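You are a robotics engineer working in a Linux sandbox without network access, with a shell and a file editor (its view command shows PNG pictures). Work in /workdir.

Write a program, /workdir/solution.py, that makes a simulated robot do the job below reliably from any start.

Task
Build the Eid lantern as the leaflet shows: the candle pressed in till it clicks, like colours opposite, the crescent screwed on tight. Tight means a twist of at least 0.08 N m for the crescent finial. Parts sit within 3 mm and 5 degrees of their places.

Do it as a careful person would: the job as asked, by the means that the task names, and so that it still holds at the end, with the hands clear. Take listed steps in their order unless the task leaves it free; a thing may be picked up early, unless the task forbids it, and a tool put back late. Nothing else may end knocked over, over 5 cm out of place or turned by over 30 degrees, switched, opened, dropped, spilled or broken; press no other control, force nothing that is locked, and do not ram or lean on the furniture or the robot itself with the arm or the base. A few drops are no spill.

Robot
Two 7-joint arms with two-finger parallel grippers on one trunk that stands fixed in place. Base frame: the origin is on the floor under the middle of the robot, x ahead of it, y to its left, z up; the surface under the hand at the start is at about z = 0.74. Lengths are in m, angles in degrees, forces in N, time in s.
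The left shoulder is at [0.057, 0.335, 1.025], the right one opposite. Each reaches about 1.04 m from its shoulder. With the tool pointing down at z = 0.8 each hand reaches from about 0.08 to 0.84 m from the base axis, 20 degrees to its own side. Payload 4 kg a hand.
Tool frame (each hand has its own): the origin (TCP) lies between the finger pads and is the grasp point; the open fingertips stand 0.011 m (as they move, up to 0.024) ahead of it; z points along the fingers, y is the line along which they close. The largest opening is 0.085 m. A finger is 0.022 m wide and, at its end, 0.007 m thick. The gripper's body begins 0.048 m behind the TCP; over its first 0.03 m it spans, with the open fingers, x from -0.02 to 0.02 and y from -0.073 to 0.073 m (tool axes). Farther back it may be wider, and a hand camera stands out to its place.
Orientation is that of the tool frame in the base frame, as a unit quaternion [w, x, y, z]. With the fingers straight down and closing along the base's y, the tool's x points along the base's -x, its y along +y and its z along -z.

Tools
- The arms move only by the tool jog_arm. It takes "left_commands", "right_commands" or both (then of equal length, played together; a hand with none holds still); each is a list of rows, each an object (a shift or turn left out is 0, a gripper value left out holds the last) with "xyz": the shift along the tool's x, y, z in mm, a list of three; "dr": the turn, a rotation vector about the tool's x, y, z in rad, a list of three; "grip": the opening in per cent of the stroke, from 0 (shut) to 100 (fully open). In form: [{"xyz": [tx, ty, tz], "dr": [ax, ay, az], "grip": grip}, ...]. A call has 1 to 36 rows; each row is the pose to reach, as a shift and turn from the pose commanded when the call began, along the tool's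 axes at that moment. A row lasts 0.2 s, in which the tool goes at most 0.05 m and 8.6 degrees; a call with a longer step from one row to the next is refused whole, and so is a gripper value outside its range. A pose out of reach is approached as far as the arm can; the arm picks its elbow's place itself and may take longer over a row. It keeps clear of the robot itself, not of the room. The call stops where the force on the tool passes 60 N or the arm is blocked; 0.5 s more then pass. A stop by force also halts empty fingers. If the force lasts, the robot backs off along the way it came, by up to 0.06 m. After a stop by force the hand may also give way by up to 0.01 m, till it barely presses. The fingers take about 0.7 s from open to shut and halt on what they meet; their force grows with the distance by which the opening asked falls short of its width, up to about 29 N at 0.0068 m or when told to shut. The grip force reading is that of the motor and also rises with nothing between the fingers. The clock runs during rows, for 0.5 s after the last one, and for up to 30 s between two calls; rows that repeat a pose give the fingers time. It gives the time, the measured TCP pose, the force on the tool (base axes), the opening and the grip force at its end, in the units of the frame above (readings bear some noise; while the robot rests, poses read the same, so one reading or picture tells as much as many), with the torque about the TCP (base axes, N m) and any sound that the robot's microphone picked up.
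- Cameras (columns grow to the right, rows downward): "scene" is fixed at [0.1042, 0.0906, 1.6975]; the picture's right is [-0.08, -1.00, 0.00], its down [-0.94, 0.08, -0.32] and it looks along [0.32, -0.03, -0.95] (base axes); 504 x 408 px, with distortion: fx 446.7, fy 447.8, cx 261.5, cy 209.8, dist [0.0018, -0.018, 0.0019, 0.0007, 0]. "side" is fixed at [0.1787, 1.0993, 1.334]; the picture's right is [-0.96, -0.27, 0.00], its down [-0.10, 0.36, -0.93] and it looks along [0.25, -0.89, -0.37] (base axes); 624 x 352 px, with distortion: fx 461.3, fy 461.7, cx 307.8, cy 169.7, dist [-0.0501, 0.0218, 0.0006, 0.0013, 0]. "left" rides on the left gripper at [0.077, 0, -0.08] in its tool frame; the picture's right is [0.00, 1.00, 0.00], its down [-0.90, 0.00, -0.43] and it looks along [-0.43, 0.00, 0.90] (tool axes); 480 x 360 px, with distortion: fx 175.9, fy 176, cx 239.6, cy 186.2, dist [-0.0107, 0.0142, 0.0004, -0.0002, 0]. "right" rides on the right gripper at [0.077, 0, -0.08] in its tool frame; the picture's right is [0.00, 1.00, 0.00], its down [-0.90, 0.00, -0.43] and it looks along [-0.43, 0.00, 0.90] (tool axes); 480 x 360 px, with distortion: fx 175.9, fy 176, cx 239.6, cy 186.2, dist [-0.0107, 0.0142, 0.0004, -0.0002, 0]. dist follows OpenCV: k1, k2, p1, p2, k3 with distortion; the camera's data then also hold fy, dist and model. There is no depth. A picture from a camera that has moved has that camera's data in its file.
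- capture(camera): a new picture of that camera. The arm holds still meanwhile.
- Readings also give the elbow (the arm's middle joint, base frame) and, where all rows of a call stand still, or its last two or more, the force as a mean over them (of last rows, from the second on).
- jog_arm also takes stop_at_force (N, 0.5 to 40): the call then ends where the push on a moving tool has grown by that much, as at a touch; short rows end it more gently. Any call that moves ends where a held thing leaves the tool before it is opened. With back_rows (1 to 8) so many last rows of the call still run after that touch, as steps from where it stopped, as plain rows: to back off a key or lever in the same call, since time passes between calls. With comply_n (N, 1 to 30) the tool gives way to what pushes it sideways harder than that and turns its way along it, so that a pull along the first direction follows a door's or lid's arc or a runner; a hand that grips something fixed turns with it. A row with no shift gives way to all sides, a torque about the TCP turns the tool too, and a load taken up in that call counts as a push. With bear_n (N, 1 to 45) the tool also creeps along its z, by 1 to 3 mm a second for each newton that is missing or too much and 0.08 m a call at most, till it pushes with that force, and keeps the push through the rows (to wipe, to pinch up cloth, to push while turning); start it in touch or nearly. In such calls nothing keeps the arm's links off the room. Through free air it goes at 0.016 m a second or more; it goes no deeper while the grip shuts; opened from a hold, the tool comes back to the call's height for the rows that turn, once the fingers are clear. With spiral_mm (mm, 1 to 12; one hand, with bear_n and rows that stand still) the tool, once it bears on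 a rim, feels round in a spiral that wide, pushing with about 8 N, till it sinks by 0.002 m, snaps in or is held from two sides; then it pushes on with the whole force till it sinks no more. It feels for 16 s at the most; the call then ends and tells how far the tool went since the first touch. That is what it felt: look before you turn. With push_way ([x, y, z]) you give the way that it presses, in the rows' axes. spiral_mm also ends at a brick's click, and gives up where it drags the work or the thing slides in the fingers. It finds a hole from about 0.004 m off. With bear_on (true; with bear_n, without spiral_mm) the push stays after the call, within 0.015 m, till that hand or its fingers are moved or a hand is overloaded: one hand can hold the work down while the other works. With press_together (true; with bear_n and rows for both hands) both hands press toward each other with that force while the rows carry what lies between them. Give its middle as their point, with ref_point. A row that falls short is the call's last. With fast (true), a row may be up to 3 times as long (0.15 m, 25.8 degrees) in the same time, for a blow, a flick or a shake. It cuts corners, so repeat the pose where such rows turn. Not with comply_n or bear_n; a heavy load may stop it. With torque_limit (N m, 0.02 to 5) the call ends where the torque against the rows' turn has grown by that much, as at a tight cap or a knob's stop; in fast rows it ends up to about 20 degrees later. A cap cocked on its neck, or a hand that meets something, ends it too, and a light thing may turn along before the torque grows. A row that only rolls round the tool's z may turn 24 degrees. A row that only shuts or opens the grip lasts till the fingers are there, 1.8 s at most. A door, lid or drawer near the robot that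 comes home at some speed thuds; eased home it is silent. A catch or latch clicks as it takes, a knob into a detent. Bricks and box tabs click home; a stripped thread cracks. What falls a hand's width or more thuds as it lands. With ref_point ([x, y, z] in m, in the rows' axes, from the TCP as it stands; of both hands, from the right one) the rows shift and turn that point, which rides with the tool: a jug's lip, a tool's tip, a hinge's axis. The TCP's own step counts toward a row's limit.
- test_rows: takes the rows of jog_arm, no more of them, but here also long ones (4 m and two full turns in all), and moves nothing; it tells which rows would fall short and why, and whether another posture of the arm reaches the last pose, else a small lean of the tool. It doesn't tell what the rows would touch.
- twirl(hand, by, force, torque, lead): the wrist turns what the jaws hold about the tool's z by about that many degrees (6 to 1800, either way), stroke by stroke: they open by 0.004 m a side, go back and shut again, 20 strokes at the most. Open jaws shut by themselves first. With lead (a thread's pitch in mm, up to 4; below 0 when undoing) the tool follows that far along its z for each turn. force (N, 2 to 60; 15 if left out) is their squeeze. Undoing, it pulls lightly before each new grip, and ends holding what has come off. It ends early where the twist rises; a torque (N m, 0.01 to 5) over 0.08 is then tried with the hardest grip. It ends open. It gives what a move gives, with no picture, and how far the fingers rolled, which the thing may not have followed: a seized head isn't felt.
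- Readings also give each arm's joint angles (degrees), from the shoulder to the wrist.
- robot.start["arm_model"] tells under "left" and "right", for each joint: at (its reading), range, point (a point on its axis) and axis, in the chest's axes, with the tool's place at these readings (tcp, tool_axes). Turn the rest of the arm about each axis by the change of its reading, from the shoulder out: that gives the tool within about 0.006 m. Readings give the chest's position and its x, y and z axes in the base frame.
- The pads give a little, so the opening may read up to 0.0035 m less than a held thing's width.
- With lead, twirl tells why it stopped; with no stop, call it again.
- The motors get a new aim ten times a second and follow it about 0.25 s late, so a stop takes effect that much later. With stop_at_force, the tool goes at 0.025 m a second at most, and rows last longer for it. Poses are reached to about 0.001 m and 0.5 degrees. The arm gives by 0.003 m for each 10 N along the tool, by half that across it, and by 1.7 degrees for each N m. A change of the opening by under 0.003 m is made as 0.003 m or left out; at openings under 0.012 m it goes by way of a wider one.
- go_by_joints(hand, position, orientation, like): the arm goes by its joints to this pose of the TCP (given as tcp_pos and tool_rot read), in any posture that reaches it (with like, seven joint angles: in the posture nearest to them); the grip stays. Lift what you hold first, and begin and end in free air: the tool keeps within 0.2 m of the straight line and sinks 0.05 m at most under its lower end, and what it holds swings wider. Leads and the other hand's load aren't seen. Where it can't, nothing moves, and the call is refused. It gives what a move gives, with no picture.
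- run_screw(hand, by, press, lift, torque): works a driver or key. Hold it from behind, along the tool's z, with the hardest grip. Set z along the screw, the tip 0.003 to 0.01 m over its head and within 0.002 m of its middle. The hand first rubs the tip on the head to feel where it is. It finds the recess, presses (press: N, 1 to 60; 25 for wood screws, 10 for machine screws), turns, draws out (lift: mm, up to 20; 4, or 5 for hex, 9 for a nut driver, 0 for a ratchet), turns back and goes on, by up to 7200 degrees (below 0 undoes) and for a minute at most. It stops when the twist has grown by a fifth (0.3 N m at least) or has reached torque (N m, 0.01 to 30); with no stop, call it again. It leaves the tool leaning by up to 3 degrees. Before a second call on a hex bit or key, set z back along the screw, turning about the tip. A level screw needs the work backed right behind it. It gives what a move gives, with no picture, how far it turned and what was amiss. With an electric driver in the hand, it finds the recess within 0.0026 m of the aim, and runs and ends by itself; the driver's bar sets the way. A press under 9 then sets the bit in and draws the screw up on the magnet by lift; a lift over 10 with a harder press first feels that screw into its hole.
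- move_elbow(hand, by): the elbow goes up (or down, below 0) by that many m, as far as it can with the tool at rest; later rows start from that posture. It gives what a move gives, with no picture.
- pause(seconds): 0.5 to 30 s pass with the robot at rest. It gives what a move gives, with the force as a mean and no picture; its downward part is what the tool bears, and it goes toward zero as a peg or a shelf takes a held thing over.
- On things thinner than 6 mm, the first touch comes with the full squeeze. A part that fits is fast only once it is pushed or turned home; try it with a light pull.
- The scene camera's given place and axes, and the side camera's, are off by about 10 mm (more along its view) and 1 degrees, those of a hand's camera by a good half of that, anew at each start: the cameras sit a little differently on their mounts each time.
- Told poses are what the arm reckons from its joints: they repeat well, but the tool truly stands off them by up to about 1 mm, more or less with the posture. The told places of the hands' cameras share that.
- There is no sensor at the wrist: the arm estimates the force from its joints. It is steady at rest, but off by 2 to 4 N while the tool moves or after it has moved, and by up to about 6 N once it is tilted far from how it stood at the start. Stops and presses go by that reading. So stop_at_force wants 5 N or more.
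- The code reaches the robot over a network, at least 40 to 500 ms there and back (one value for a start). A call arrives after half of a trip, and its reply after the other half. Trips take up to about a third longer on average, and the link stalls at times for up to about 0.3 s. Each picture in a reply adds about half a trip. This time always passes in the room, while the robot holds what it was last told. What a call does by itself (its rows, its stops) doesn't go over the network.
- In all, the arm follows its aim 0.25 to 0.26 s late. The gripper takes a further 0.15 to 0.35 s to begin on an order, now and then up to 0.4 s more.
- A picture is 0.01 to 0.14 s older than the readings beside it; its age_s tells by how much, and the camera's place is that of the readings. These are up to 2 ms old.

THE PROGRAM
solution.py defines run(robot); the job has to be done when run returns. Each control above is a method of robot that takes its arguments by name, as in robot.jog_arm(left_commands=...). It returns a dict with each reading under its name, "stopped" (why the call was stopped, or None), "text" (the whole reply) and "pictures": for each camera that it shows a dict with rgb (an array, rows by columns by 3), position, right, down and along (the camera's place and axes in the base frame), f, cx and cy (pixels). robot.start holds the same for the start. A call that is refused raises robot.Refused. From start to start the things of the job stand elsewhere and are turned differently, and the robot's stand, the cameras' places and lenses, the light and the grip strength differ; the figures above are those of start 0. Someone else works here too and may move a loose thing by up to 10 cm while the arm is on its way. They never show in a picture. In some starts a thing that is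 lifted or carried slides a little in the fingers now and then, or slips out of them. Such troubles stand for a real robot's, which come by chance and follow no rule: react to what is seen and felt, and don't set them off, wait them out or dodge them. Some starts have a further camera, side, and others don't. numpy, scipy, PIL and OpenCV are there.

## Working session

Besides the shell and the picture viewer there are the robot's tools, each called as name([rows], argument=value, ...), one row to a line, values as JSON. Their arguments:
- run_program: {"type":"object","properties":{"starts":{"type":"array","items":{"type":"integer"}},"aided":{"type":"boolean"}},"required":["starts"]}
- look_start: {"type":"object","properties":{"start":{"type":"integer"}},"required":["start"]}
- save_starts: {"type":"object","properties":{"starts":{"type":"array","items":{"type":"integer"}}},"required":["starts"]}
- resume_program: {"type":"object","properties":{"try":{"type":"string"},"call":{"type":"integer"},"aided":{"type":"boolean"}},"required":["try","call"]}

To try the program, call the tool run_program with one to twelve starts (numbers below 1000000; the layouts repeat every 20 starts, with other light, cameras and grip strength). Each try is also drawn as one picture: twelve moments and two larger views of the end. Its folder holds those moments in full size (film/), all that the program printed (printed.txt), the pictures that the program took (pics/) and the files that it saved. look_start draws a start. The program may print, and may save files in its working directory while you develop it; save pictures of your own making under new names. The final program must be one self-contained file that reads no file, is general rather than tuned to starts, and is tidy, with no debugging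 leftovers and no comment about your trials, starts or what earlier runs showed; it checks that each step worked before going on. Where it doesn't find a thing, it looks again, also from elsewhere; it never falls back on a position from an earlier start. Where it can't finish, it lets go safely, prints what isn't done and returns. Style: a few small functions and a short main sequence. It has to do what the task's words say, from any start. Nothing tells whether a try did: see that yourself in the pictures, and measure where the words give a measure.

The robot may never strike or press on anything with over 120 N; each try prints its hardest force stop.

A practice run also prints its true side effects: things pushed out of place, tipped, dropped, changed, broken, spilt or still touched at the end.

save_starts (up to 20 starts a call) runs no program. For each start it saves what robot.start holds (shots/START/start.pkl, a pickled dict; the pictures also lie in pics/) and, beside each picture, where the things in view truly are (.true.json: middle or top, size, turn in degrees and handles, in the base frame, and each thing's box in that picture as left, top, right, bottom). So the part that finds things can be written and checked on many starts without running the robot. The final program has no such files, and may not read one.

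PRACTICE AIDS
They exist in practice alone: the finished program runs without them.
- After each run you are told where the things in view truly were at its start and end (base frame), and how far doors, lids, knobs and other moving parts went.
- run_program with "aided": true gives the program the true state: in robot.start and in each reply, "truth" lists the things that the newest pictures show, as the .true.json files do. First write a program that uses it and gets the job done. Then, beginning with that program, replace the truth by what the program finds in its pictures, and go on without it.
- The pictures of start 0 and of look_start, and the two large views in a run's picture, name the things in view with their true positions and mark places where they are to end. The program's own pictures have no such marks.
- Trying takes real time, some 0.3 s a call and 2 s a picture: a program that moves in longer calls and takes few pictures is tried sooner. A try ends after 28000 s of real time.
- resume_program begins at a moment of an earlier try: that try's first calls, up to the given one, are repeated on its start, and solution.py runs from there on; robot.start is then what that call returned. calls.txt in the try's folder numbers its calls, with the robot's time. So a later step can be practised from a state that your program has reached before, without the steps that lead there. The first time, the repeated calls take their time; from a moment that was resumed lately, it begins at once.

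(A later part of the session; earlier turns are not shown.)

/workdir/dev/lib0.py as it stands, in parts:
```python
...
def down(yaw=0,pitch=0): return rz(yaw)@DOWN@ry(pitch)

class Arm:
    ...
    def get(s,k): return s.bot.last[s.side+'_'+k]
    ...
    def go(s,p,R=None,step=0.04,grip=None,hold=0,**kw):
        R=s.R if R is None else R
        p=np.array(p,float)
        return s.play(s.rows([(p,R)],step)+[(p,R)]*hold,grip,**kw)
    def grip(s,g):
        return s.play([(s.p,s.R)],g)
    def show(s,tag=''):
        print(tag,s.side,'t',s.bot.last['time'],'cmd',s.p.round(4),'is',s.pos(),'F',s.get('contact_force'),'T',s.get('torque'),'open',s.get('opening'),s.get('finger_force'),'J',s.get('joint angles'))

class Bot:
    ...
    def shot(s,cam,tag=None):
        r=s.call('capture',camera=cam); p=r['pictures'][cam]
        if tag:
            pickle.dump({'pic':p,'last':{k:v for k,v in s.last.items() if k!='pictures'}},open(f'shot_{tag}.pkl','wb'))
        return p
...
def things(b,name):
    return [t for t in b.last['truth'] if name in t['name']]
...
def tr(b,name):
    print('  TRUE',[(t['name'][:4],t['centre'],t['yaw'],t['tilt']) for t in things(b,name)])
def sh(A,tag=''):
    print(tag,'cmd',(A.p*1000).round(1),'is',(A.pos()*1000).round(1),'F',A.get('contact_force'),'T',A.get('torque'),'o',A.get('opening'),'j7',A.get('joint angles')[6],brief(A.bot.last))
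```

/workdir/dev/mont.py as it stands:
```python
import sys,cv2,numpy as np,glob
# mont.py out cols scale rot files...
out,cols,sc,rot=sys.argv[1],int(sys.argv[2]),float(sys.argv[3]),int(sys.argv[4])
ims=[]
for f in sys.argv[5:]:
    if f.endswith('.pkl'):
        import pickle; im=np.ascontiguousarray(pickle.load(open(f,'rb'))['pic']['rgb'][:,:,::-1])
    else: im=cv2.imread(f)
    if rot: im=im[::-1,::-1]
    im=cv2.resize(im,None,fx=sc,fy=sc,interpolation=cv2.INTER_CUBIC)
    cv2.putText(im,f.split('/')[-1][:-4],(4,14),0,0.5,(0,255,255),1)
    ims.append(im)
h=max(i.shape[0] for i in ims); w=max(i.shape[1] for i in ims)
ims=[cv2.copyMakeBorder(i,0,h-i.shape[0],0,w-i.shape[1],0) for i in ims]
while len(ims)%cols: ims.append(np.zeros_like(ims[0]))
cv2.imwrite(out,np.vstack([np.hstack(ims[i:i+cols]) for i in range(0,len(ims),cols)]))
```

resume_program(try="004_start0", call=175, aided=true)

```text
start 0: the program ran to its end; ended at 303 s after 132 calls; force stops 0; side effects: none; picture: runs/005_start0/film.png
truly, at the start (base frame, m): corner post middle [0.472, 0.277, 0.812], turned -90.0 degrees; corner post middle [0.472, 0.212, 0.812], turned -90.0 degrees; corner post middle [0.542, 0.277, 0.812], turned -90.0 degrees; corner post middle [0.542, 0.212, 0.812], turned -90.0 degrees; red window pane middle [0.472, -0.163, 0.797], turned -90.0 degrees; blue window pane middle [0.472, -0.263, 0.797], turned -90.0 degrees; red window pane middle [0.542, -0.263, 0.797], turned -90.0 degrees; blue window pane middle [0.542, -0.163, 0.797], turned -90.0 degrees; lantern roof middle [0.336, 0.188, 0.778], turned 121.0 degrees; battery candle middle [0.364, 0.05, 0.764], turned 23.0 degrees; crescent finial middle [0.326, -0.139, 0.759],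 turned 94.0 degrees; lantern jig middle [0.427, 0.007, 0.751], turned -90.0 degrees; lantern base middle [0.467, 0.007, 0.759], turned -90.0 degrees; leaflet middle [0.77, -0.041, 0.873], turned -104.0 degrees
truly, at the end (base frame, m): corner post middle [0.508, 0.048, 0.816], turned -88.0 degrees; corner post middle [0.508, -0.034, 0.816], turned -90.0 degrees; corner post middle [0.426, 0.048, 0.816], turned -90.0 degrees; corner post middle [0.426, -0.034, 0.816], turned -90.0 degrees; red window pane middle [0.508, 0.006, 0.817], turned -90.0 degrees; blue window pane middle [0.466, -0.034, 0.817], turned 0.0 degrees; red window pane middle [0.426, 0.006, 0.817], turned -90.0 degrees; blue window pane middle [0.466, 0.047, 0.817], turned 0.0 degrees; lantern roof middle [0.456, 0.022, 0.913], turned 92.0 degrees; crescent finial middle [0.326, -0.137, 0.759], turned 94.0 degrees; lantern base middle [0.467, 0.007, 0.759], turned -90.0 degrees; lantern jig middle [0.427, 0.007, 0.751], turned -90.0 degrees; leaflet middle [0.77, -0.041, 0.873], turned -104.0 degrees
67. ] F [1.0, 0.7, 0.7] T [-0.11, 0.15, 0.08] o 0.0027 j7 118.2 stopped in row 3 (right hand): the force on the tool changed by as much as was asked; the commanded pose now lies on the row's line, as far along as the tool got
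time: 275.8
left_tcp_pos: [0.4002, 0.3301, 0.9987]
left_tool_rot: [0.0, 0.0, 1.0, 0.0]
left_contact_force: [-1.2, -0.3, 0.9]
left_torque: [0.11, -0.24, -0.14]
left_opening: 0.034
left_finger_force: 0.0
left_joint angles: [-47.8, 15.0, -58.3, 106.2, 13.9, 66.4, 164.7]
left_elbow: [0.123, 0.4131, 1.433]
right_tcp_pos: [0.4673, -0.034, 0.867]
right_tool_rot: [-0.001, -0.002, 1.0, 0.0]
right_contact_force: [1.0, 0.7, 0.7]
right_torque: [-0.11, 0.15, 0.08]
right_opening: 0.0027
right_finger_force: 23.7
right_joint angles: [11.6, 43.9, -41.9, 88.7, 32.2, 60.0, 118.2]
right_elbow: [0.344, -0.2792, 1.3311]
right joints allow a turn about the tool's z of: [360.0, -80.0]
chest position: [0.0001, -0.0001, 1.0248]
chest axes: [[1.0, 0.0, 0.0], [0.0, 1.0, 0.0], [0.0, 0.0, 1.0]]
stopped in row 3 (right hand): the force on the tool changed by as much as was asked; the commanded pose now lies on the row's line, as far along as the tool got
  TRUE [('red ', [0.508, 0.006, 0.817], -90.0, 0), ('blue', [0.466, -0.034, 0.817], 0.0, 0), ('red ', [0.426, 0.006, 0.817], -90.0, 0), ('blue', [0.466, 0.047, 0.817], 0.0, 0)]
  TRUE [('corn', [0.508, 0.048, 0.816], -88.0, 0), ('corn', [0.508, -0.034, 0.816], -90.0, 0), ('corn', [0.426, 0.048, 0.816], -90.0, 0), ('corn', [0.426, -0.034, 0.816], -90.0, 0)]
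roof cmd [336. 188. 806.] is [336.3 188.1 804.5] F [1.0, 0.2, 2.1] T [-0.05, 0.14, 0.02] o 0.0552 j7 144.7 
grip cmd [336. 188. 806.] is [336.7 188.1 806.8] F [-0.3, 1.6, 7.7] T [-0.21, 0.15, -0.1] o 0.03 j7 145.2 
above cmd [467.5   7.  946. ] is [455.6  22.3 945.5] F [0.9, 1.0, 1.7] T [-0.02, 0.14, 0.01] o 0.03 j7 175.2 
  TRUE [('lant', [0.456, 0.023, 0.917], 92.0, 0)]
press cmd [467.5   7.  944. ] is [455.8  22.2 943.8] F [0.0, -0.4, 0.8] T [0.17, -0.05, 0.02] o 0.03 j7 175.3 
press cmd [467.5   7.  942. ] is [455.9  22.  941.7] F [-0.2, 0.3, 1.1] T [0.06, -0.07, 0.02] o 0.03 j7 175.3 
press cmd [467.5   7.  940. ] is [455.9  21.9 941.5] F [-0.1, 0.4, 5.5] T [0.04, 0.05, 0.01] o 0.03 j7 175.4 
press cmd [467.5   7.  938. ] is [455.9  21.7 941.4] F [-0.2, 0.6, 7.8] T [0.06, 0.06, 0.0] o 0.03 j7 175.4 
press cmd [467.5   7.  936. ] is [455.8  21.7 941.4] F [0.4, 0.8, 12.8] T [0.06, 0.15, -0.04] o 0.03 j7 175.6 
  TRUE [('lant', [0.456, 0.022, 0.913], 92.0, 0)]
```

```bash
cd /workdir; r=runs/005_start0; grep -v '^$' $r/printed.txt | grep -v '^left\|^right\|^chest\|^time' | cut -c1-230 ; python3 dev/mont.py v/a.png 3 1.4 1 $r/shot_{n0a,n0b,n0c,n0e,n0f,n2c,n3c,n3e,n3f}.pkl; python3 dev/mont.py v/b.png 2 2 1 $r/shot_{r0,r2,r3,r5}.pkl
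```

```text
at cmd [ 472. -163.  848.] is [ 471.8 -163.4  848.2] F [1.3, -0.2, -0.8] T [0.09, 0.27, -0.07] o 0.0216 j7 51.2 
grip cmd [ 472. -163.  848.] is [ 472.1 -163.3  848.1] F [2.2, -0.5, -0.8] T [0.15, 0.18, -0.05] o 0.0027 j7 51.1 
lift cmd [ 472. -163.  878.] is [ 472.4 -163.6  878.5] F [1.0, -0.1, -2.9] T [-0.02, 0.42, -0.08] o 0.0027 j7 52.6 
above cmd [508.   7. 980.] is [509.5   6.8 979.9] F [0.4, 0.0, 0.2] T [-0.03, 0.19, 0.14] o 0.0027 j7 42.0 taken
  TRUE [('red ', [0.509, 0.007, 0.929], -90.0, 0), ('blue', [0.472, -0.263, 0.797], -90.0, 0), ('red ', [0.542, -0.263, 0.797], -90.0, 0), ('blue', [0.542, -0.163, 0.797], -90.0, 0)]
press cmd [508.   7. 977.] is [509.5   6.8 976.5] F [0.2, 0.0, -0.1] T [-0.01, 0.04, 0.07] o 0.0027 j7 41.9 
press cmd [508.   7. 974.] is [509.5   7.  974. ] F [0.3, 0.5, 0.6] T [0.01, 0.1, 0.07] o 0.0027 j7 41.8 
press cmd [508.   7. 971.] is [509.3   6.8 971. ] F [0.4, 0.7, 0.6] T [-0.03, 0.17, 0.04] o 0.0027 j7 41.7 
press cmd [508.   7. 968.] is [509.4   7.  967.4] F [0.5, 0.2, 0.6] T [0.14, 0.13, -0.02] o 0.0027 j7 41.7 
press cmd [508.   7. 965.] is [509.6   6.8 965.3] F [0.6, 0.9, 0.4] T [-0.09, 0.13, 0.06] o 0.0027 j7 41.6 
press cmd [508.   7. 962.] is [509.3   6.8 961.8] F [0.2, 0.6, 0.4] T [-0.21, 0.14, 0.02] o 0.0027 j7 41.5 
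press cmd [508.   7. 959.] is [509.4   6.8 959.1] F [-0.2, 0.1, 0.2] T [-0.07, 0.1, 0.03] o 0.0027 j7 41.5 
press cmd [508.   7. 956.] is [509.5   6.9 955.7] F [-1.2, -0.2, 0.5] T [-0.06, -0.09, 0.16] o 0.0027 j7 41.4 
press cmd [508.   7. 953.] is [509.4   6.7 952.6] F [-0.2, -0.4, -1.0] T [-0.04, 0.03, 0.09] o 0.0027 j7 41.3 
STOP stopped in row 3 (right hand): the force on the tool changed by as much as was asked; the commanded pose now lies on the row's line, as far along as the tool got
down cmd [510.    6.5 867.9] is [510.    6.5 867.9] F [1.4, -2.0, 0.2] T [0.24, 0.35, 0.1] o 0.0027 j7 39.5 stopped in row 3 (right hand): the force on the tool changed by as much as was asked; the commanded pose now lies on the r
stopped in row 3 (right hand): the force on the tool changed by as much as was asked; the commanded pose now lies on the row's line, as far along as the tool got
  TRUE [('red ', [0.508, 0.007, 0.817], -90.0, 0), ('blue', [0.472, -0.263, 0.797], -90.0, 0), ('red ', [0.542, -0.263, 0.797], -90.0, 0), ('blue', [0.542, -0.163, 0.797], -90.0, 0)]
  TRUE [('corn', [0.509, 0.048, 0.816], -90.0, 0), ('corn', [0.508, -0.034, 0.816], -90.0, 0), ('corn', [0.427, 0.048, 0.816], -90.0, 0), ('corn', [0.427, -0.034, 0.816], -90.0, 0)]
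at cmd [ 542. -263.  848.] is [ 540.4 -263.   848.6] F [1.1, -0.4, 0.8] T [-0.13, 0.19, 0.1] o 0.0208 j7 66.6 
grip cmd [ 542. -263.  848.] is [ 541.3 -263.   848.9] F [1.9, -0.8, 0.6] T [-0.18, -0.08, 0.12] o 0.0032 j7 66.6 
lift cmd [ 542. -263.  878.] is [ 540.9 -262.7  878.8] F [1.1, 0.0, -4.5] T [-0.08, 0.21, 0.01] o 0.0027 j7 67.6 
above cmd [427.   7. 980.] is [426.    7.3 979.8] F [0.0, 0.2, 1.1] T [-0.07, -0.01, 0.18] o 0.0027 j7 34.8 taken
  TRUE [('red ', [0.508, 0.007, 0.817], -90.0, 0), ('blue', [0.472, -0.263, 0.797], -90.0, 0), ('red ', [0.426, 0.007, 0.928], -90.0, 0), ('blue', [0.542, -0.163, 0.797], -90.0, 0)]
press cmd [427.   7. 977.] is [426.    7.5 976.7] F [-0.5, -0.5, 1.0] T [-0.03, 0.0, 0.17] o 0.0027 j7 34.7 
press cmd [427.   7. 974.] is [426.    7.2 973.2] F [-0.4, -0.5, 1.7] T [0.02, 0.0, -0.02] o 0.0027 j7 34.7 
press cmd [427.   7. 971.] is [426.    7.7 970.7] F [0.6, -0.2, 1.2] T [0.03, 0.08, 0.05] o 0.0027 j7 34.6 
press cmd [427.   7. 968.] is [425.8   7.6 968.1] F [1.3, -0.8, 1.4] T [0.1, 0.26, 0.11] o 0.0027 j7 34.5 
press cmd [427.   7. 965.] is [425.8   7.2 964.5] F [1.7, -1.3, 1.5] T [0.19, 0.37, 0.07] o 0.0027 j7 34.4 
press cmd [427.   7. 962.] is [425.8   7.5 961.4] F [1.0, -1.0, 1.5] T [0.19, 0.27, 0.12] o 0.0027 j7 34.3 
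press cmd [427.   7. 959.] is [426.1   7.6 958.9] F [1.2, -1.2, 1.9] T [0.1, 0.26, 0.2] o 0.0027 j7 34.2 
press cmd [427.   7. 956.] is [426.    7.9 955.5] F [1.4, -0.9, 2.0] T [0.1, 0.25, 0.15] o 0.0027 j7 34.2 
press cmd [427.   7. 953.] is [426.    7.7 952.8] F [1.1, -0.7, 1.4] T [0.08, 0.23, 0.05] o 0.0027 j7 34.1 
STOP stopped in row 3 (right hand): the force on the tool changed by as much as was asked; the commanded pose now lies on the row's line, as far along as the tool got
down cmd [426.5   7.7 868.8] is [426.5   7.7 868.8] F [0.2, 0.4, 1.0] T [0.0, 0.21, 0.06] o 0.0027 j7 31.4 stopped in row 3 (right hand): the force on the tool changed by as much as was asked; the commanded pose now lies on the ro
stopped in row 3 (right hand): the force on the tool changed by as much as was asked; the commanded pose now lies on the row's line, as far along as the tool got
  TRUE [('red ', [0.508, 0.007, 0.817], -90.0, 0), ('blue', [0.472, -0.263, 0.797], -90.0, 0), ('red ', [0.426, 0.008, 0.817], -90.0, 0), ('blue', [0.542, -0.163, 0.797], -90.0, 0)]
  TRUE [('corn', [0.509, 0.048, 0.816], -90.0, 0), ('corn', [0.508, -0.034, 0.816], -90.0, 0), ('corn', [0.427, 0.048, 0.816], -90.0, 0), ('corn', [0.426, -0.034, 0.816], -90.0, 0)]
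at cmd [ 542. -163.  848.] is [ 541.9 -163.2  848.2] F [0.8, -2.8, 0.0] T [0.31, 0.14, 0.0] o 0.0208 j7 56.1 
grip cmd [ 542. -163.  848.] is [ 542.1 -163.3  848.6] F [1.2, -2.8, 0.1] T [0.32, 0.08, -0.04] o 0.0027 j7 56.0 
lift cmd [ 542. -163.  878.] is [ 541.8 -163.7  878.2] F [1.3, -1.6, -3.2] T [0.29, 0.1, 0.03] o 0.0027 j7 57.0 
above cmd [467.5  47.5 980. ] is [467.2  47.4 979.4] F [1.3, 0.6, -0.2] T [-0.1, 0.31, 0.06] o 0.0027 j7 117.5 taken
  TRUE [('red ', [0.508, 0.007, 0.817], -90.0, 0), ('blue', [0.472, -0.263, 0.797], -90.0, 0), ('red ', [0.426, 0.008, 0.817], -90.0, 0), ('blue', [0.466, 0.047, 0.924], 0.0, 0)]
press cmd [467.5  47.5 977. ] is [467.5  47.4 976.5] F [1.2, 0.9, -0.5] T [-0.12, 0.37, 0.06] o 0.0027 j7 117.4 
press cmd [467.5  47.5 974. ] is [467.5  47.9 973.9] F [1.7, 0.0, -0.8] T [-0.08, 0.32, 0.04] o 0.0027 j7 117.2 
press cmd [467.5  47.5 971. ] is [467.4  47.5 970.4] F [1.6, -0.1, -0.8] T [-0.03, 0.28, 0.11] o 0.0027 j7 117.1 
press cmd [467.5  47.5 968. ] is [467.1  47.  968. ] F [1.1, 0.8, -0.7] T [-0.19, 0.22, 0.06] o 0.0027 j7 117.0 
press cmd [467.5  47.5 965. ] is [467.   47.4 964.4] F [1.5, 0.4, -0.5] T [-0.18, 0.27, 0.09] o 0.0027 j7 116.9 
press cmd [467.5  47.5 962. ] is [467.1  47.5 961.5] F [2.1, -0.5, -0.4] T [-0.06, 0.37, 0.16] o 0.0027 j7 116.8 
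press cmd [467.5  47.5 959. ] is [467.   47.2 958.5] F [1.7, -0.4, -0.7] T [0.01, 0.28, 0.04] o 0.0027 j7 116.7 
press cmd [467.5  47.5 956. ] is [466.9  47.5 956.2] F [1.8, -0.7, -0.6] T [-0.01, 0.3, 0.06] o 0.0027 j7 116.6 
press cmd [467.5  47.5 953. ] is [467.   47.5 952.5] F [2.1, -1.6, -0.7] T [0.33, 0.39, 0.05] o 0.0027 j7 116.5 
STOP stopped in row 3 (right hand): the force on the tool changed by as much as was asked; the commanded pose now lies on the row's line, as far along as the tool got
down cmd [467.5  47.6 872.9] is [467.5  47.6 872.9] F [2.1, -0.3, -0.2] T [-0.12, 0.42, 0.06] o 0.0027 j7 113.4 stopped in row 3 (right hand): the force on the tool changed by as much as was asked; the commanded pose now lies on t
stopped in row 3 (right hand): the force on the tool changed by as much as was asked; the commanded pose now lies on the row's line, as far along as the tool got
  TRUE [('red ', [0.508, 0.006, 0.817], -90.0, 0), ('blue', [0.472, -0.263, 0.797], -90.0, 0), ('red ', [0.426, 0.006, 0.817], -89.0, 0), ('blue', [0.466, 0.047, 0.817], 0.0, 0)]
  TRUE [('corn', [0.508, 0.048, 0.816], -88.0, 0), ('corn', [0.508, -0.034, 0.816], -90.0, 0), ('corn', [0.426, 0.048, 0.816], -90.0, 0), ('corn', [0.426, -0.034, 0.816], -90.0, 0)]
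at cmd [ 472. -263.  848.] is [ 472.3 -263.4  847. ] F [0.7, -2.2, -0.6] T [0.3, 0.03, 0.24] o 0.0208 j7 65.8 
grip cmd [ 472. -263.  848.] is [ 472.5 -263.6  847.2] F [0.7, -2.2, -0.3] T [0.29, 0.03, 0.22] o 0.0027 j7 65.8 
lift cmd [ 472. -263.  878.] is [ 472.2 -263.3  877.4] F [0.0, 0.2, -4.9] T [-0.03, 0.03, 0.06] o 0.0027 j7 67.3 
above cmd [467.5 -33.5 980. ] is [467.7 -34.4 978.7] F [1.5, -0.5, -0.6] T [0.0, 0.22, 0.13] o 0.0027 j7 123.3 taken
  TRUE [('red ', [0.508, 0.006, 0.817], -90.0, 0), ('blue', [0.467, -0.034, 0.929], 0.0, 0), ('red ', [0.426, 0.006, 0.817], -89.0, 0), ('blue', [0.466, 0.047, 0.817], 0.0, 0)]
press cmd [467.5 -33.5 977. ] is [467.6 -34.  976.4] F [1.1, -0.3, -0.3] T [-0.03, 0.1, 0.16] o 0.0027 j7 123.2 
press cmd [467.5 -33.5 974. ] is [467.4 -34.1 973.7] F [0.7, 0.6, -0.5] T [-0.17, 0.09, 0.1] o 0.0027 j7 123.1 
press cmd [467.5 -33.5 971. ] is [467.5 -34.1 970. ] F [0.8, 0.6, 0.0] T [-0.09, 0.16, 0.17] o 0.0027 j7 122.9 
press cmd [467.5 -33.5 968. ] is [467.4 -33.9 966.7] F [0.5, 0.8, -1.2] T [-0.04, 0.17, 0.1] o 0.0027 j7 122.8 
press cmd [467.5 -33.5 965. ] is [467.7 -34.  964.7] F [1.3, 0.4, -0.8] T [-0.12, 0.39, 0.05] o 0.0027 j7 122.7 
press cmd [467.5 -33.5 962. ] is [467.6 -34.3 960.7] F [1.3, 0.2, -1.4] T [-0.15, 0.33, -0.02] o 0.0027 j7 122.6 
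press cmd [467.5 -33.5 959. ] is [467.7 -34.2 958.9] F [2.0, -0.3, -0.9] T [-0.04, 0.44, 0.0] o 0.0027 j7 122.5 
press cmd [467.5 -33.5 956. ] is [467.8 -34.1 955.9] F [2.4, -0.2, -0.7] T [-0.06, 0.42, 0.11] o 0.0027 j7 122.3 
press cmd [467.5 -33.5 953. ] is [467.7 -34.  952.6] F [1.8, 0.7, -0.7] T [-0.24, 0.32, 0.02] o 0.0027 j7 122.2 
STOP stopped in row 3 (right hand): the force on the tool changed by as much as was asked; the commanded pose now lies on the row's line, as far along as the tool got
down cmd [467.3 -34.  867. ] is [467.3 -34.  867. ] F [1.0, 0.7, 0.7] T [-0.11, 0.15, 0.08] o 0.0027 j7 118.2 stopped in row 3 (right hand): the force on the tool changed by as much as was asked; the commanded pose now lies on the
stopped in row 3 (right hand): the force on the tool changed by as much as was asked; the commanded pose now lies on the row's line, as far along as the tool got
  TRUE [('red ', [0.508, 0.006, 0.817], -90.0, 0), ('blue', [0.466, -0.034, 0.817], 0.0, 0), ('red ', [0.426, 0.006, 0.817], -90.0, 0), ('blue', [0.466, 0.047, 0.817], 0.0, 0)]
  TRUE [('corn', [0.508, 0.048, 0.816], -88.0, 0), ('corn', [0.508, -0.034, 0.816], -90.0, 0), ('corn', [0.426, 0.048, 0.816], -90.0, 0), ('corn', [0.426, -0.034, 0.816], -90.0, 0)]
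roof cmd [336. 188. 806.] is [336.3 188.1 804.5] F [1.0, 0.2, 2.1] T [-0.05, 0.14, 0.02] o 0.0552 j7 144.7 
grip cmd [336. 188. 806.] is [336.7 188.1 806.8] F [-0.3, 1.6, 7.7] T [-0.21, 0.15, -0.1] o 0.03 j7 145.2 
above cmd [467.5   7.  946. ] is [455.6  22.3 945.5] F [0.9, 1.0, 1.7] T [-0.02, 0.14, 0.01] o 0.03 j7 175.2 
  TRUE [('lant', [0.456, 0.023, 0.917], 92.0, 0)]
press cmd [467.5   7.  944. ] is [455.8  22.2 943.8] F [0.0, -0.4, 0.8] T [0.17, -0.05, 0.02] o 0.03 j7 175.3 
press cmd [467.5   7.  942. ] is [455.9  22.  941.7] F [-0.2, 0.3, 1.1] T [0.06, -0.07, 0.02] o 0.03 j7 175.3 
press cmd [467.5   7.  940. ] is [455.9  21.9 941.5] F [-0.1, 0.4, 5.5] T [0.04, 0.05, 0.01] o 0.03 j7 175.4 
press cmd [467.5   7.  938. ] is [455.9  21.7 941.4] F [-0.2, 0.6, 7.8] T [0.06, 0.06, 0.0] o 0.03 j7 175.4 
press cmd [467.5   7.  936. ] is [455.8  21.7 941.4] F [0.4, 0.8, 12.8] T [0.06, 0.15, -0.04] o 0.03 j7 175.6 
  TRUE [('lant', [0.456, 0.022, 0.913], 92.0, 0)]
```

View /workdir/v/a.png

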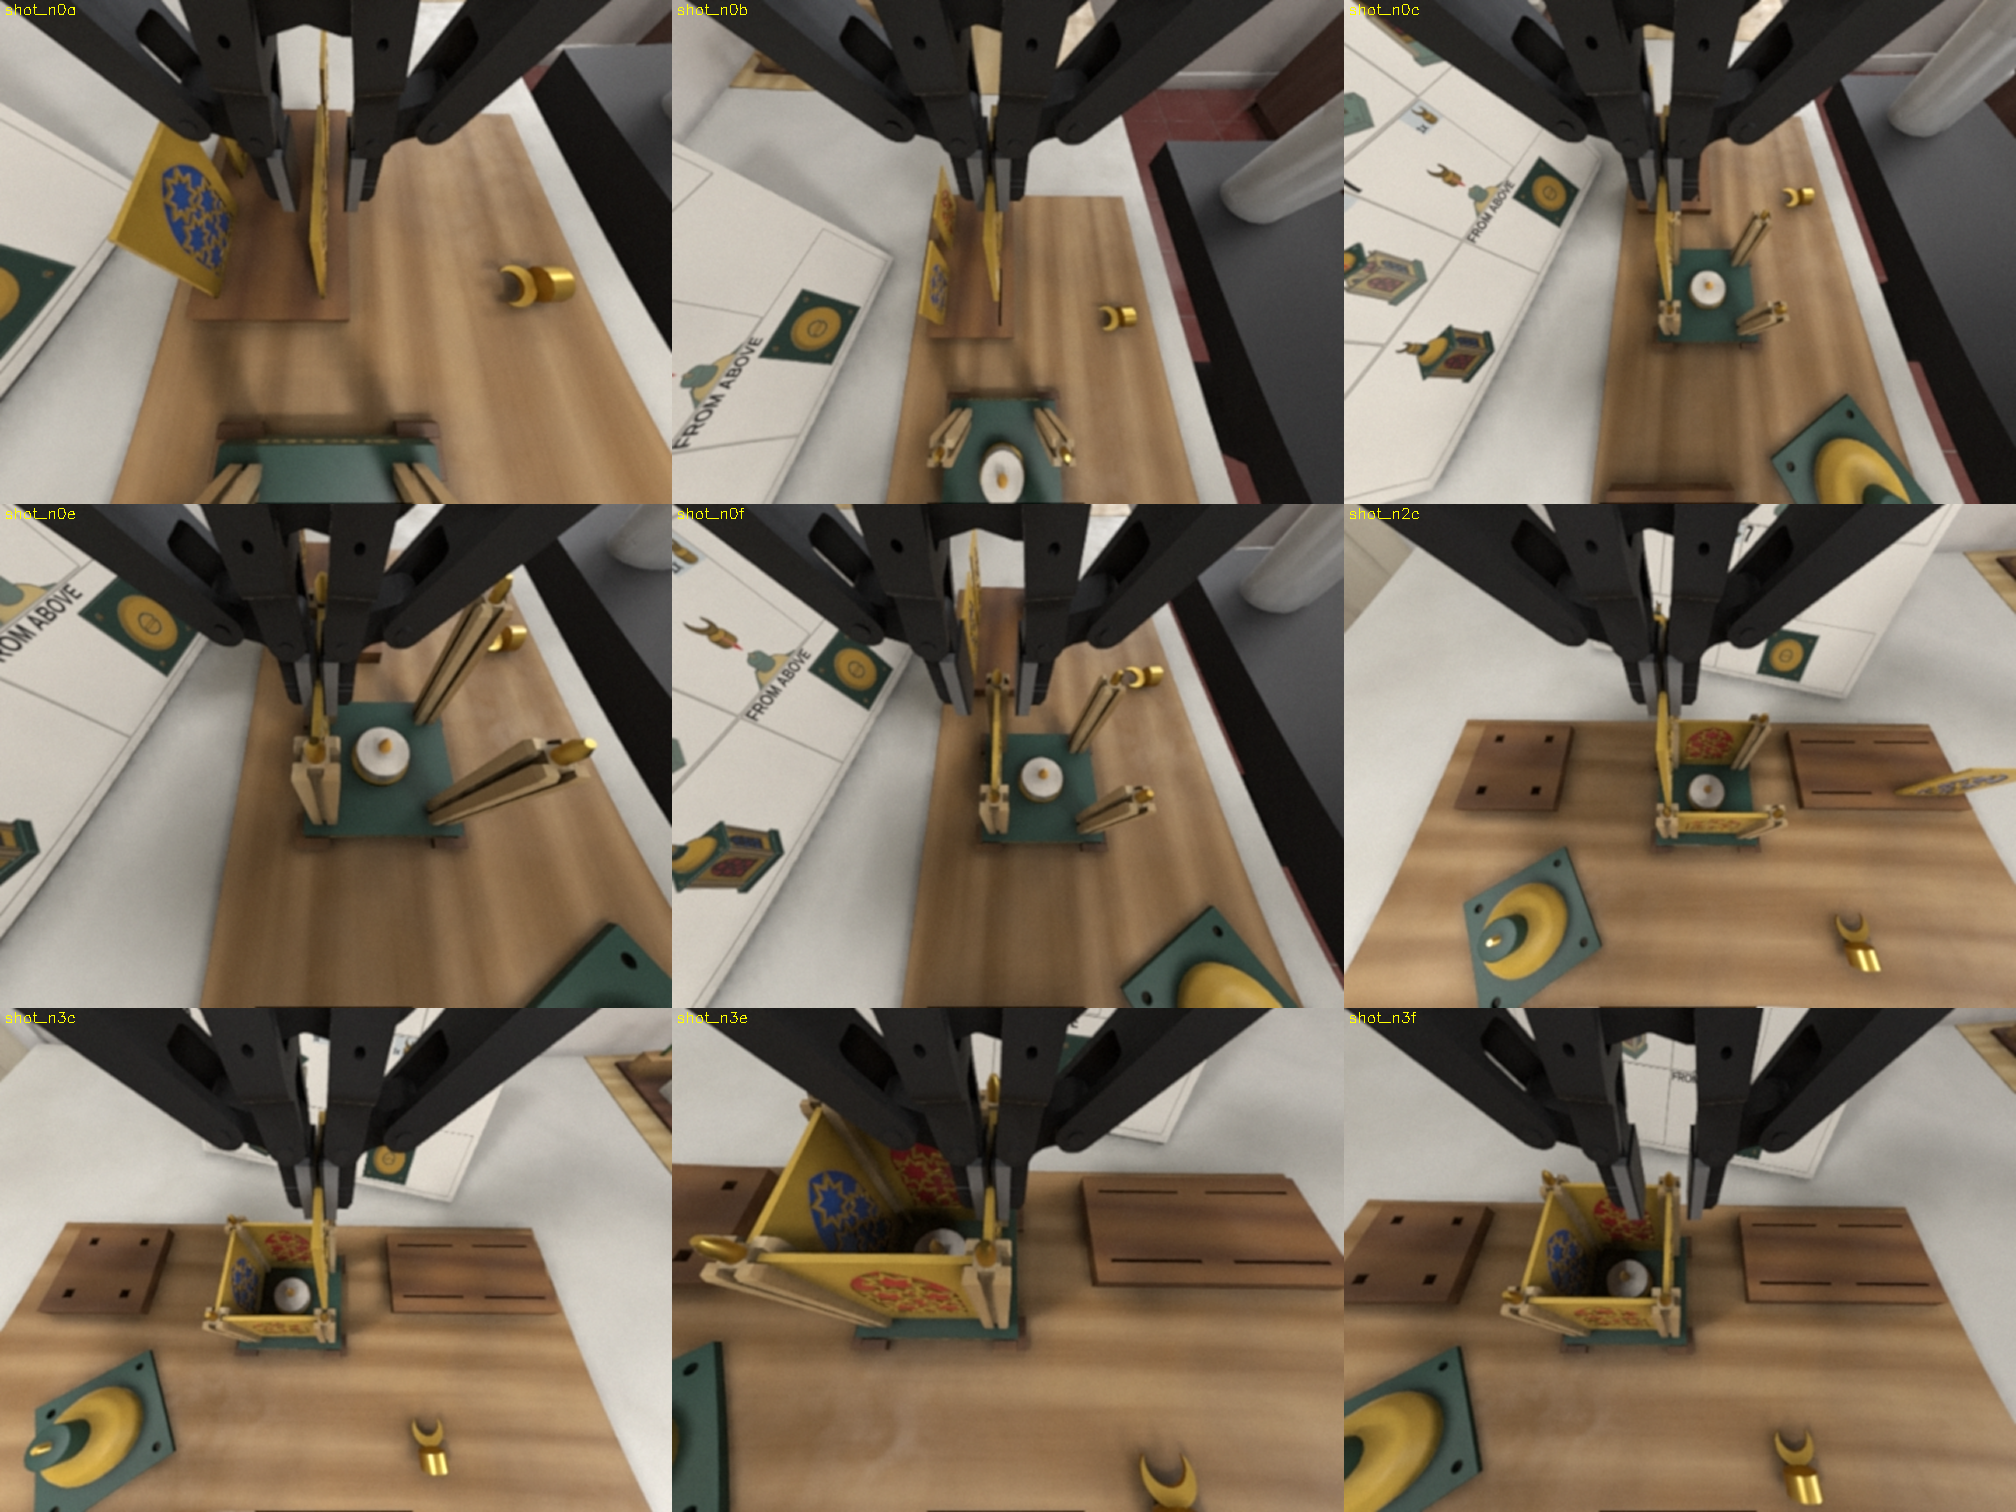

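View /workdir/v/b.png

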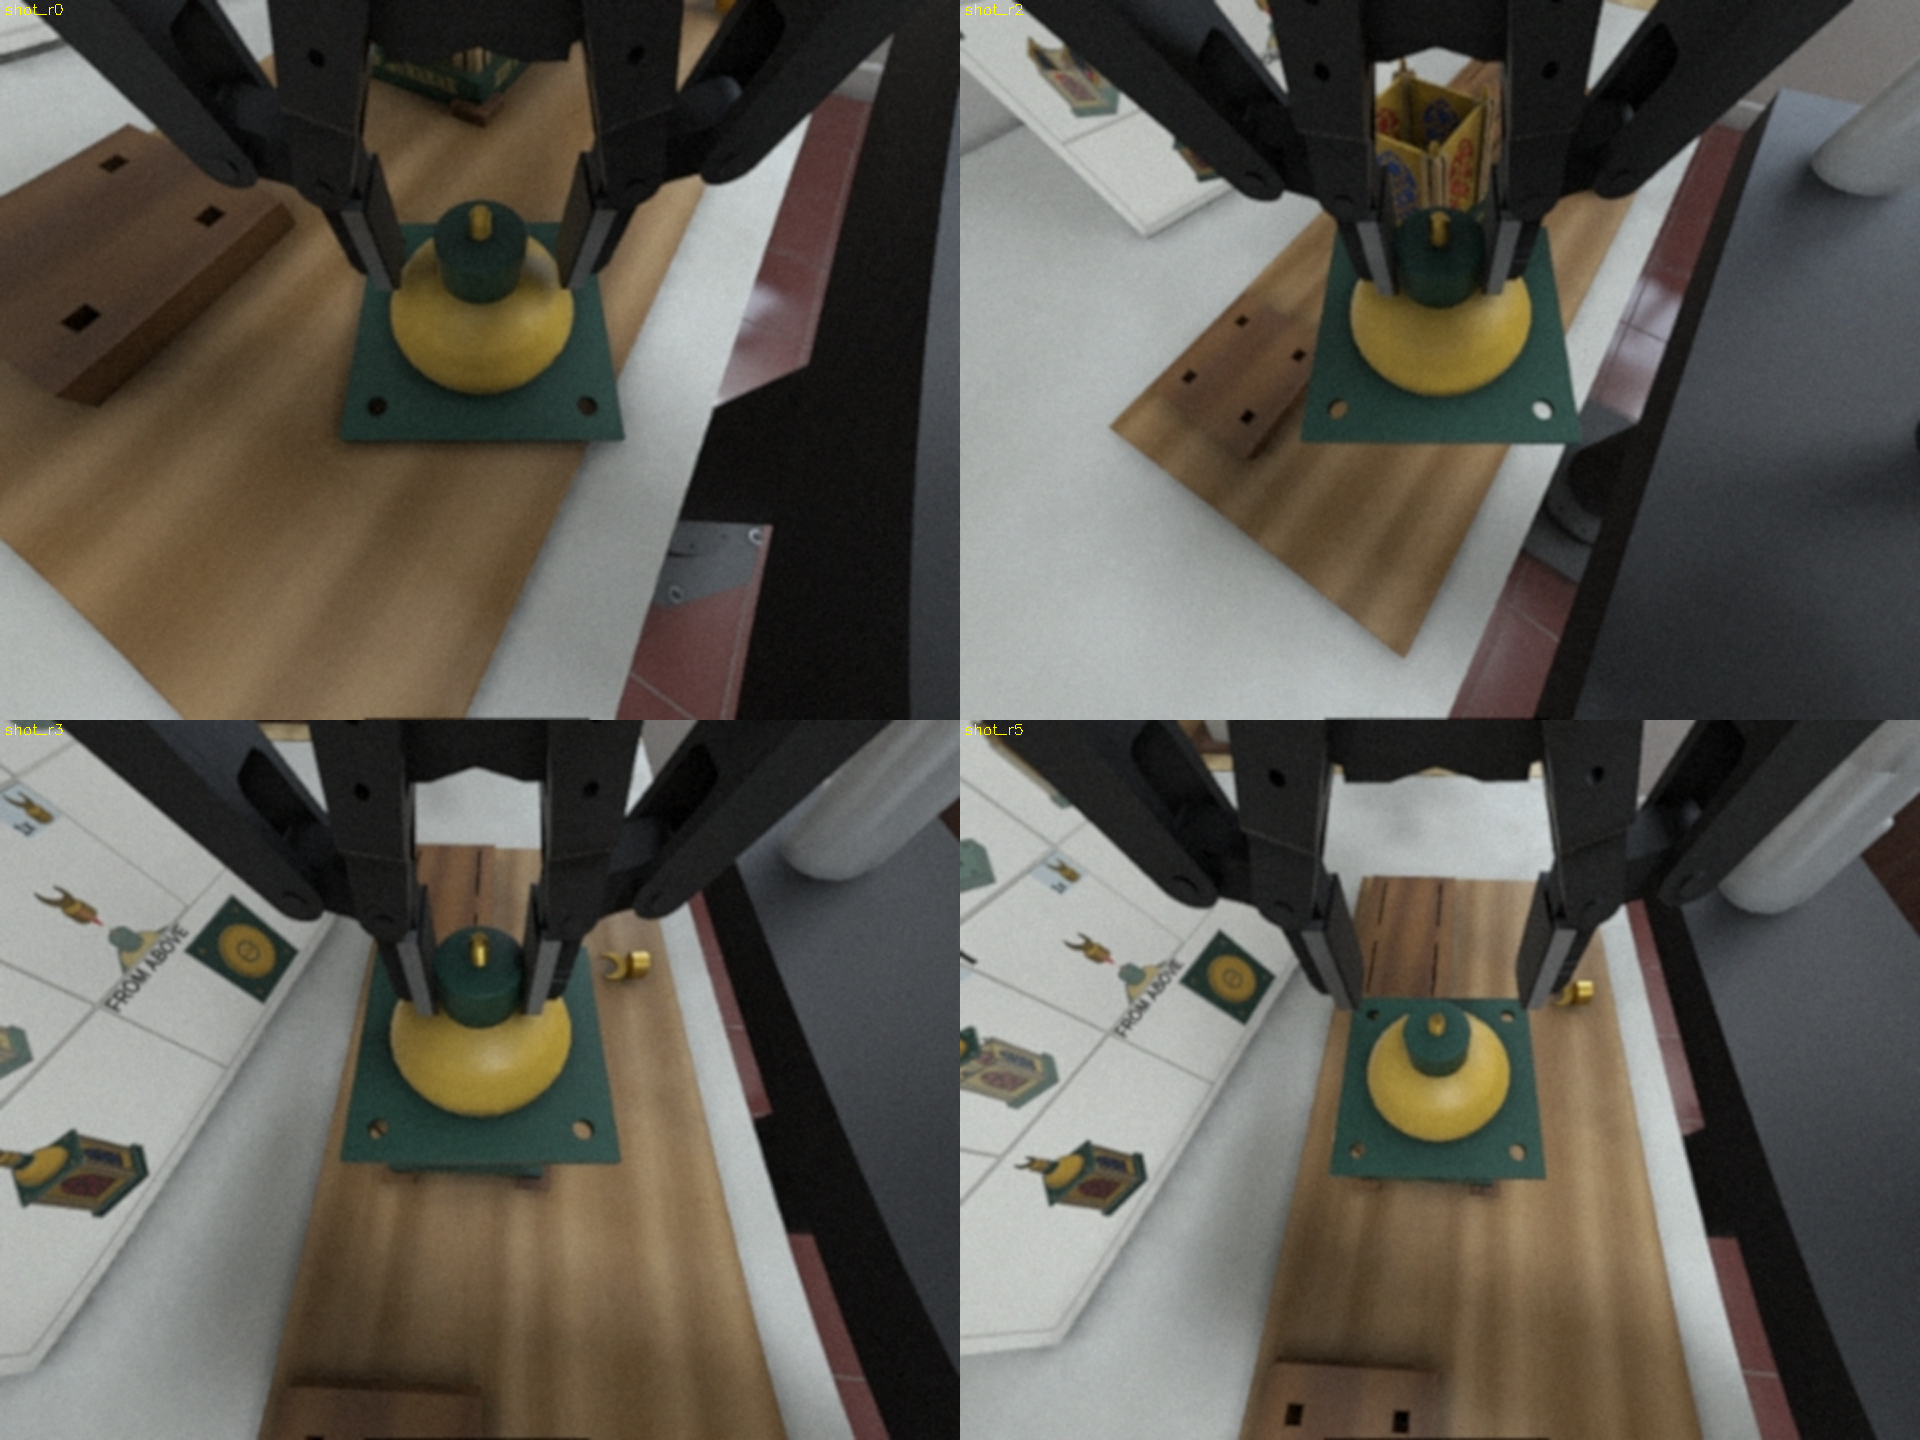

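```bash
cd /workdir; tail -32 runs/005_start0/calls.txt | head -14; cat > dev/meas.py <<'E'
import pickle,numpy as np,cv2,sys
def load(f):
    return pickle.load(open(f,'rb'))
def ortho(p,z,c,half,res=0.00025):
    n=int(2*half/res)
    u,v=np.meshgrid(np.arange(n),np.arange(n))
    P=np.stack([c[0]+half-(v+.5)*res,c[1]+half-(u+.5)*res,np.full(u.shape,z)],-1).reshape(-1,3)
    Rm=np.array([p['right'],p['down'],p['along']]); Q=(P-p['position'])@Rm.T
    K=np.array([[p['f'],0,p['cx']],[0,p['fy'],p['cy']],[0,0,1]])
    uv=cv2.projectPoints(Q,np.zeros(3),np.zeros(3),K,np.array(p['dist'],float))[0].reshape(n,n,2).astype(np.float32)
    im=cv2.remap(p['rgb'],uv[...,0],uv[...,1],cv2.INTER_CUBIC)[:,:,::-1].copy()
    for k in range(0,n,int(0.01/res)):
        im[k,::4]=(255,255,0); im[::4,k]=(255,255,0)
    return im
E
python3 -c "
import sys; sys.path.insert(0,'dev')
from meas import *
a=ortho(load('runs/003_start0/shot_fin0.pkl')['pic'],0.759,(0.326,-0.139),0.04,0.0001)
b=ortho(load('runs/003_start0/shot_fin2.pkl')['pic'],0.759,(0.326,-0.139),0.04,0.0001)
c=ortho(load('runs/003_start0/shot_base0.pkl')['pic'],0.766,(0.467,0.007),0.08,0.0002)
d=ortho(load('runs/003_start0/shot_roof0.pkl')['pic'],0.75,(0.336,0.188),0.08,0.0002)
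cv2.imwrite('v/a.png',np.vstack([np.hstack([a,b]),np.hstack([c,d])]))
"
```

```text
276 269.6 s jog_arm
277 270.4 s jog_arm
278 271.2 s jog_arm
279 271.3 s capture
280 275.8 s jog_arm
281 275.9 s capture
282 277.2 s jog_arm
283 278.2 s jog_arm
284 278.3 s capture
285 279.3 s jog_arm
286 281.1 s jog_arm
287 283.5 s jog_arm
288 284.9 s jog_arm
289 286.2 s jog_arm
```

View /workdir/v/a.png

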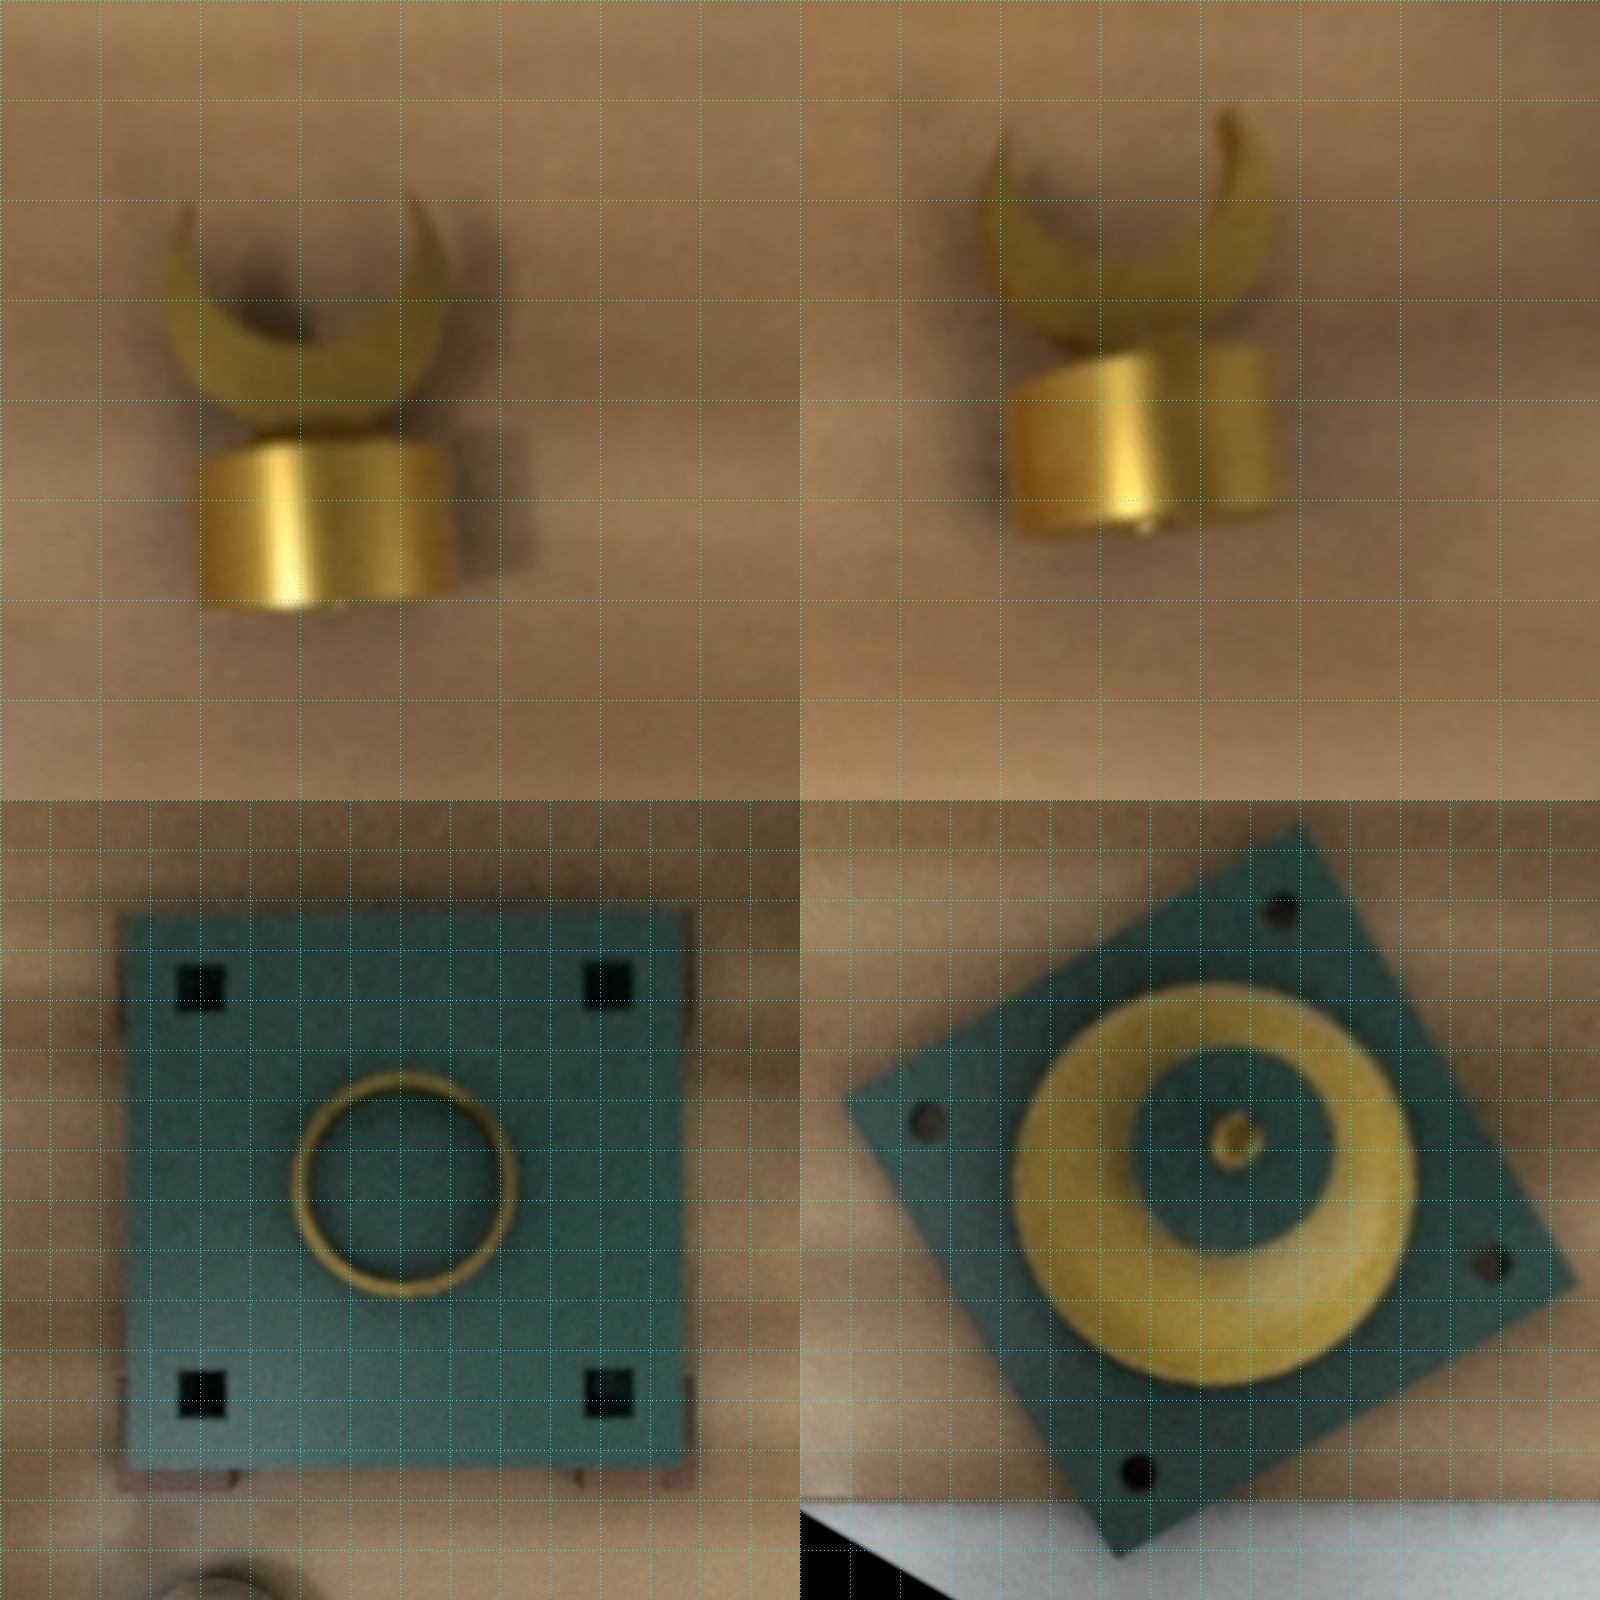

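```bash
cd /workdir; cat > dev/e5.py <<'E'
def run(robot):
    b=Bot(robot); L,R=b.L,b.Rr
    base=np.array([0.467,0.007,0.759])
    q=np.array([0.336,0.188,0.80]); Y=down(31)
    L.go([q[0],q[1],0.95],Y,grip=65); L.go(q+[0,0,0.03]); L.go(q+[0,0,0.009],step=0.01); sh(L,'roof'); b.shot('left','r0')
    L.grip(0); sh(L,'grip'); b.shot('left','r1')
    L.go([q[0],q[1],0.97]); b.shot('left','r2'); Y=down(0)
    p=np.array([base[0],base[1],0.949]); L.go(p+[0,0,0.025],Y); L.go(p,Y,step=0.005); sh(L,'above'); b.shot('left','r3'); tr(b,'roof')
    for i in range(14):
        r=L.go(L.p-[0,0,0.002]); sh(L,'press')
        if L.get('contact_force')[2]>15: break
    b.shot('left','r4'); L.grip(65); L.go(L.p+[0,0,0.05]); b.shot('left','r5'); tr(b,'roof'); b.shot('side','side')
    L.go([0.4,0.33,1.0])
    f=things(b,'finial')[0]; print(f)
    a=f['yaw']-90; u=np.array([np.cos(np.radians(a)),np.sin(np.radians(a)),0]); bottom=np.array(f['centre'])-0.019*u
    Y=down(a-180,-20); T=bottom+0.011*u-[0,0,0.005]; p=T-0.0225*Y[:,2]
    R.go([0.4,-0.25,1.0],down(-90)); R.go([p[0]+0.02,p[1]-0.03,0.98],down(-180),grip=55); R.go([p[0],p[1]-0.03,0.88],Y);R.go(p-0.04*Y[:,2],Y); b.shot('right','f0'); R.go(p,Y,step=0.01); sh(R,'at'); b.shot('right','f1')
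    R.grip(0); sh(R,'grip'); b.shot('right','f2'); tr(b,'finial')
    R.go(p+[0,0,0.08]); Y2=down(-90,70); 
    hold=Y.T@(bottom-p)
    spot=np.array([0.33,-0.16,0.746]); p2=spot-Y2@hold
    R.go(p2+[0,-0.02,0.12],down(-90,0)); R.show()
    R.go(p2+[0,0,0.08],Y2); R.show(); b.shot('right','f3'); b.shot('scene','fs')
    R.go(p2+[0,0,0.01]); R.show(); tr(b,'finial')
    R.go(p2-[0,0,0.005],stop_at_force=5); sh(R,'set'); b.shot('right','f4'); tr(b,'finial')
    R.grip(55); R.go(R.p-0.03*Y2[:,2]+[0,0,0.03]);b.shot('right','f5'); tr(b,'finial')
    R.go(R.p+[0,0,0.06]); R.go(spot+[0,0,0.13],down(0)); b.shot('right','f6'); tr(b,'finial')
E
cat dev/lib0.py dev/e5.py > solution.py
```

```text
(no output)
```

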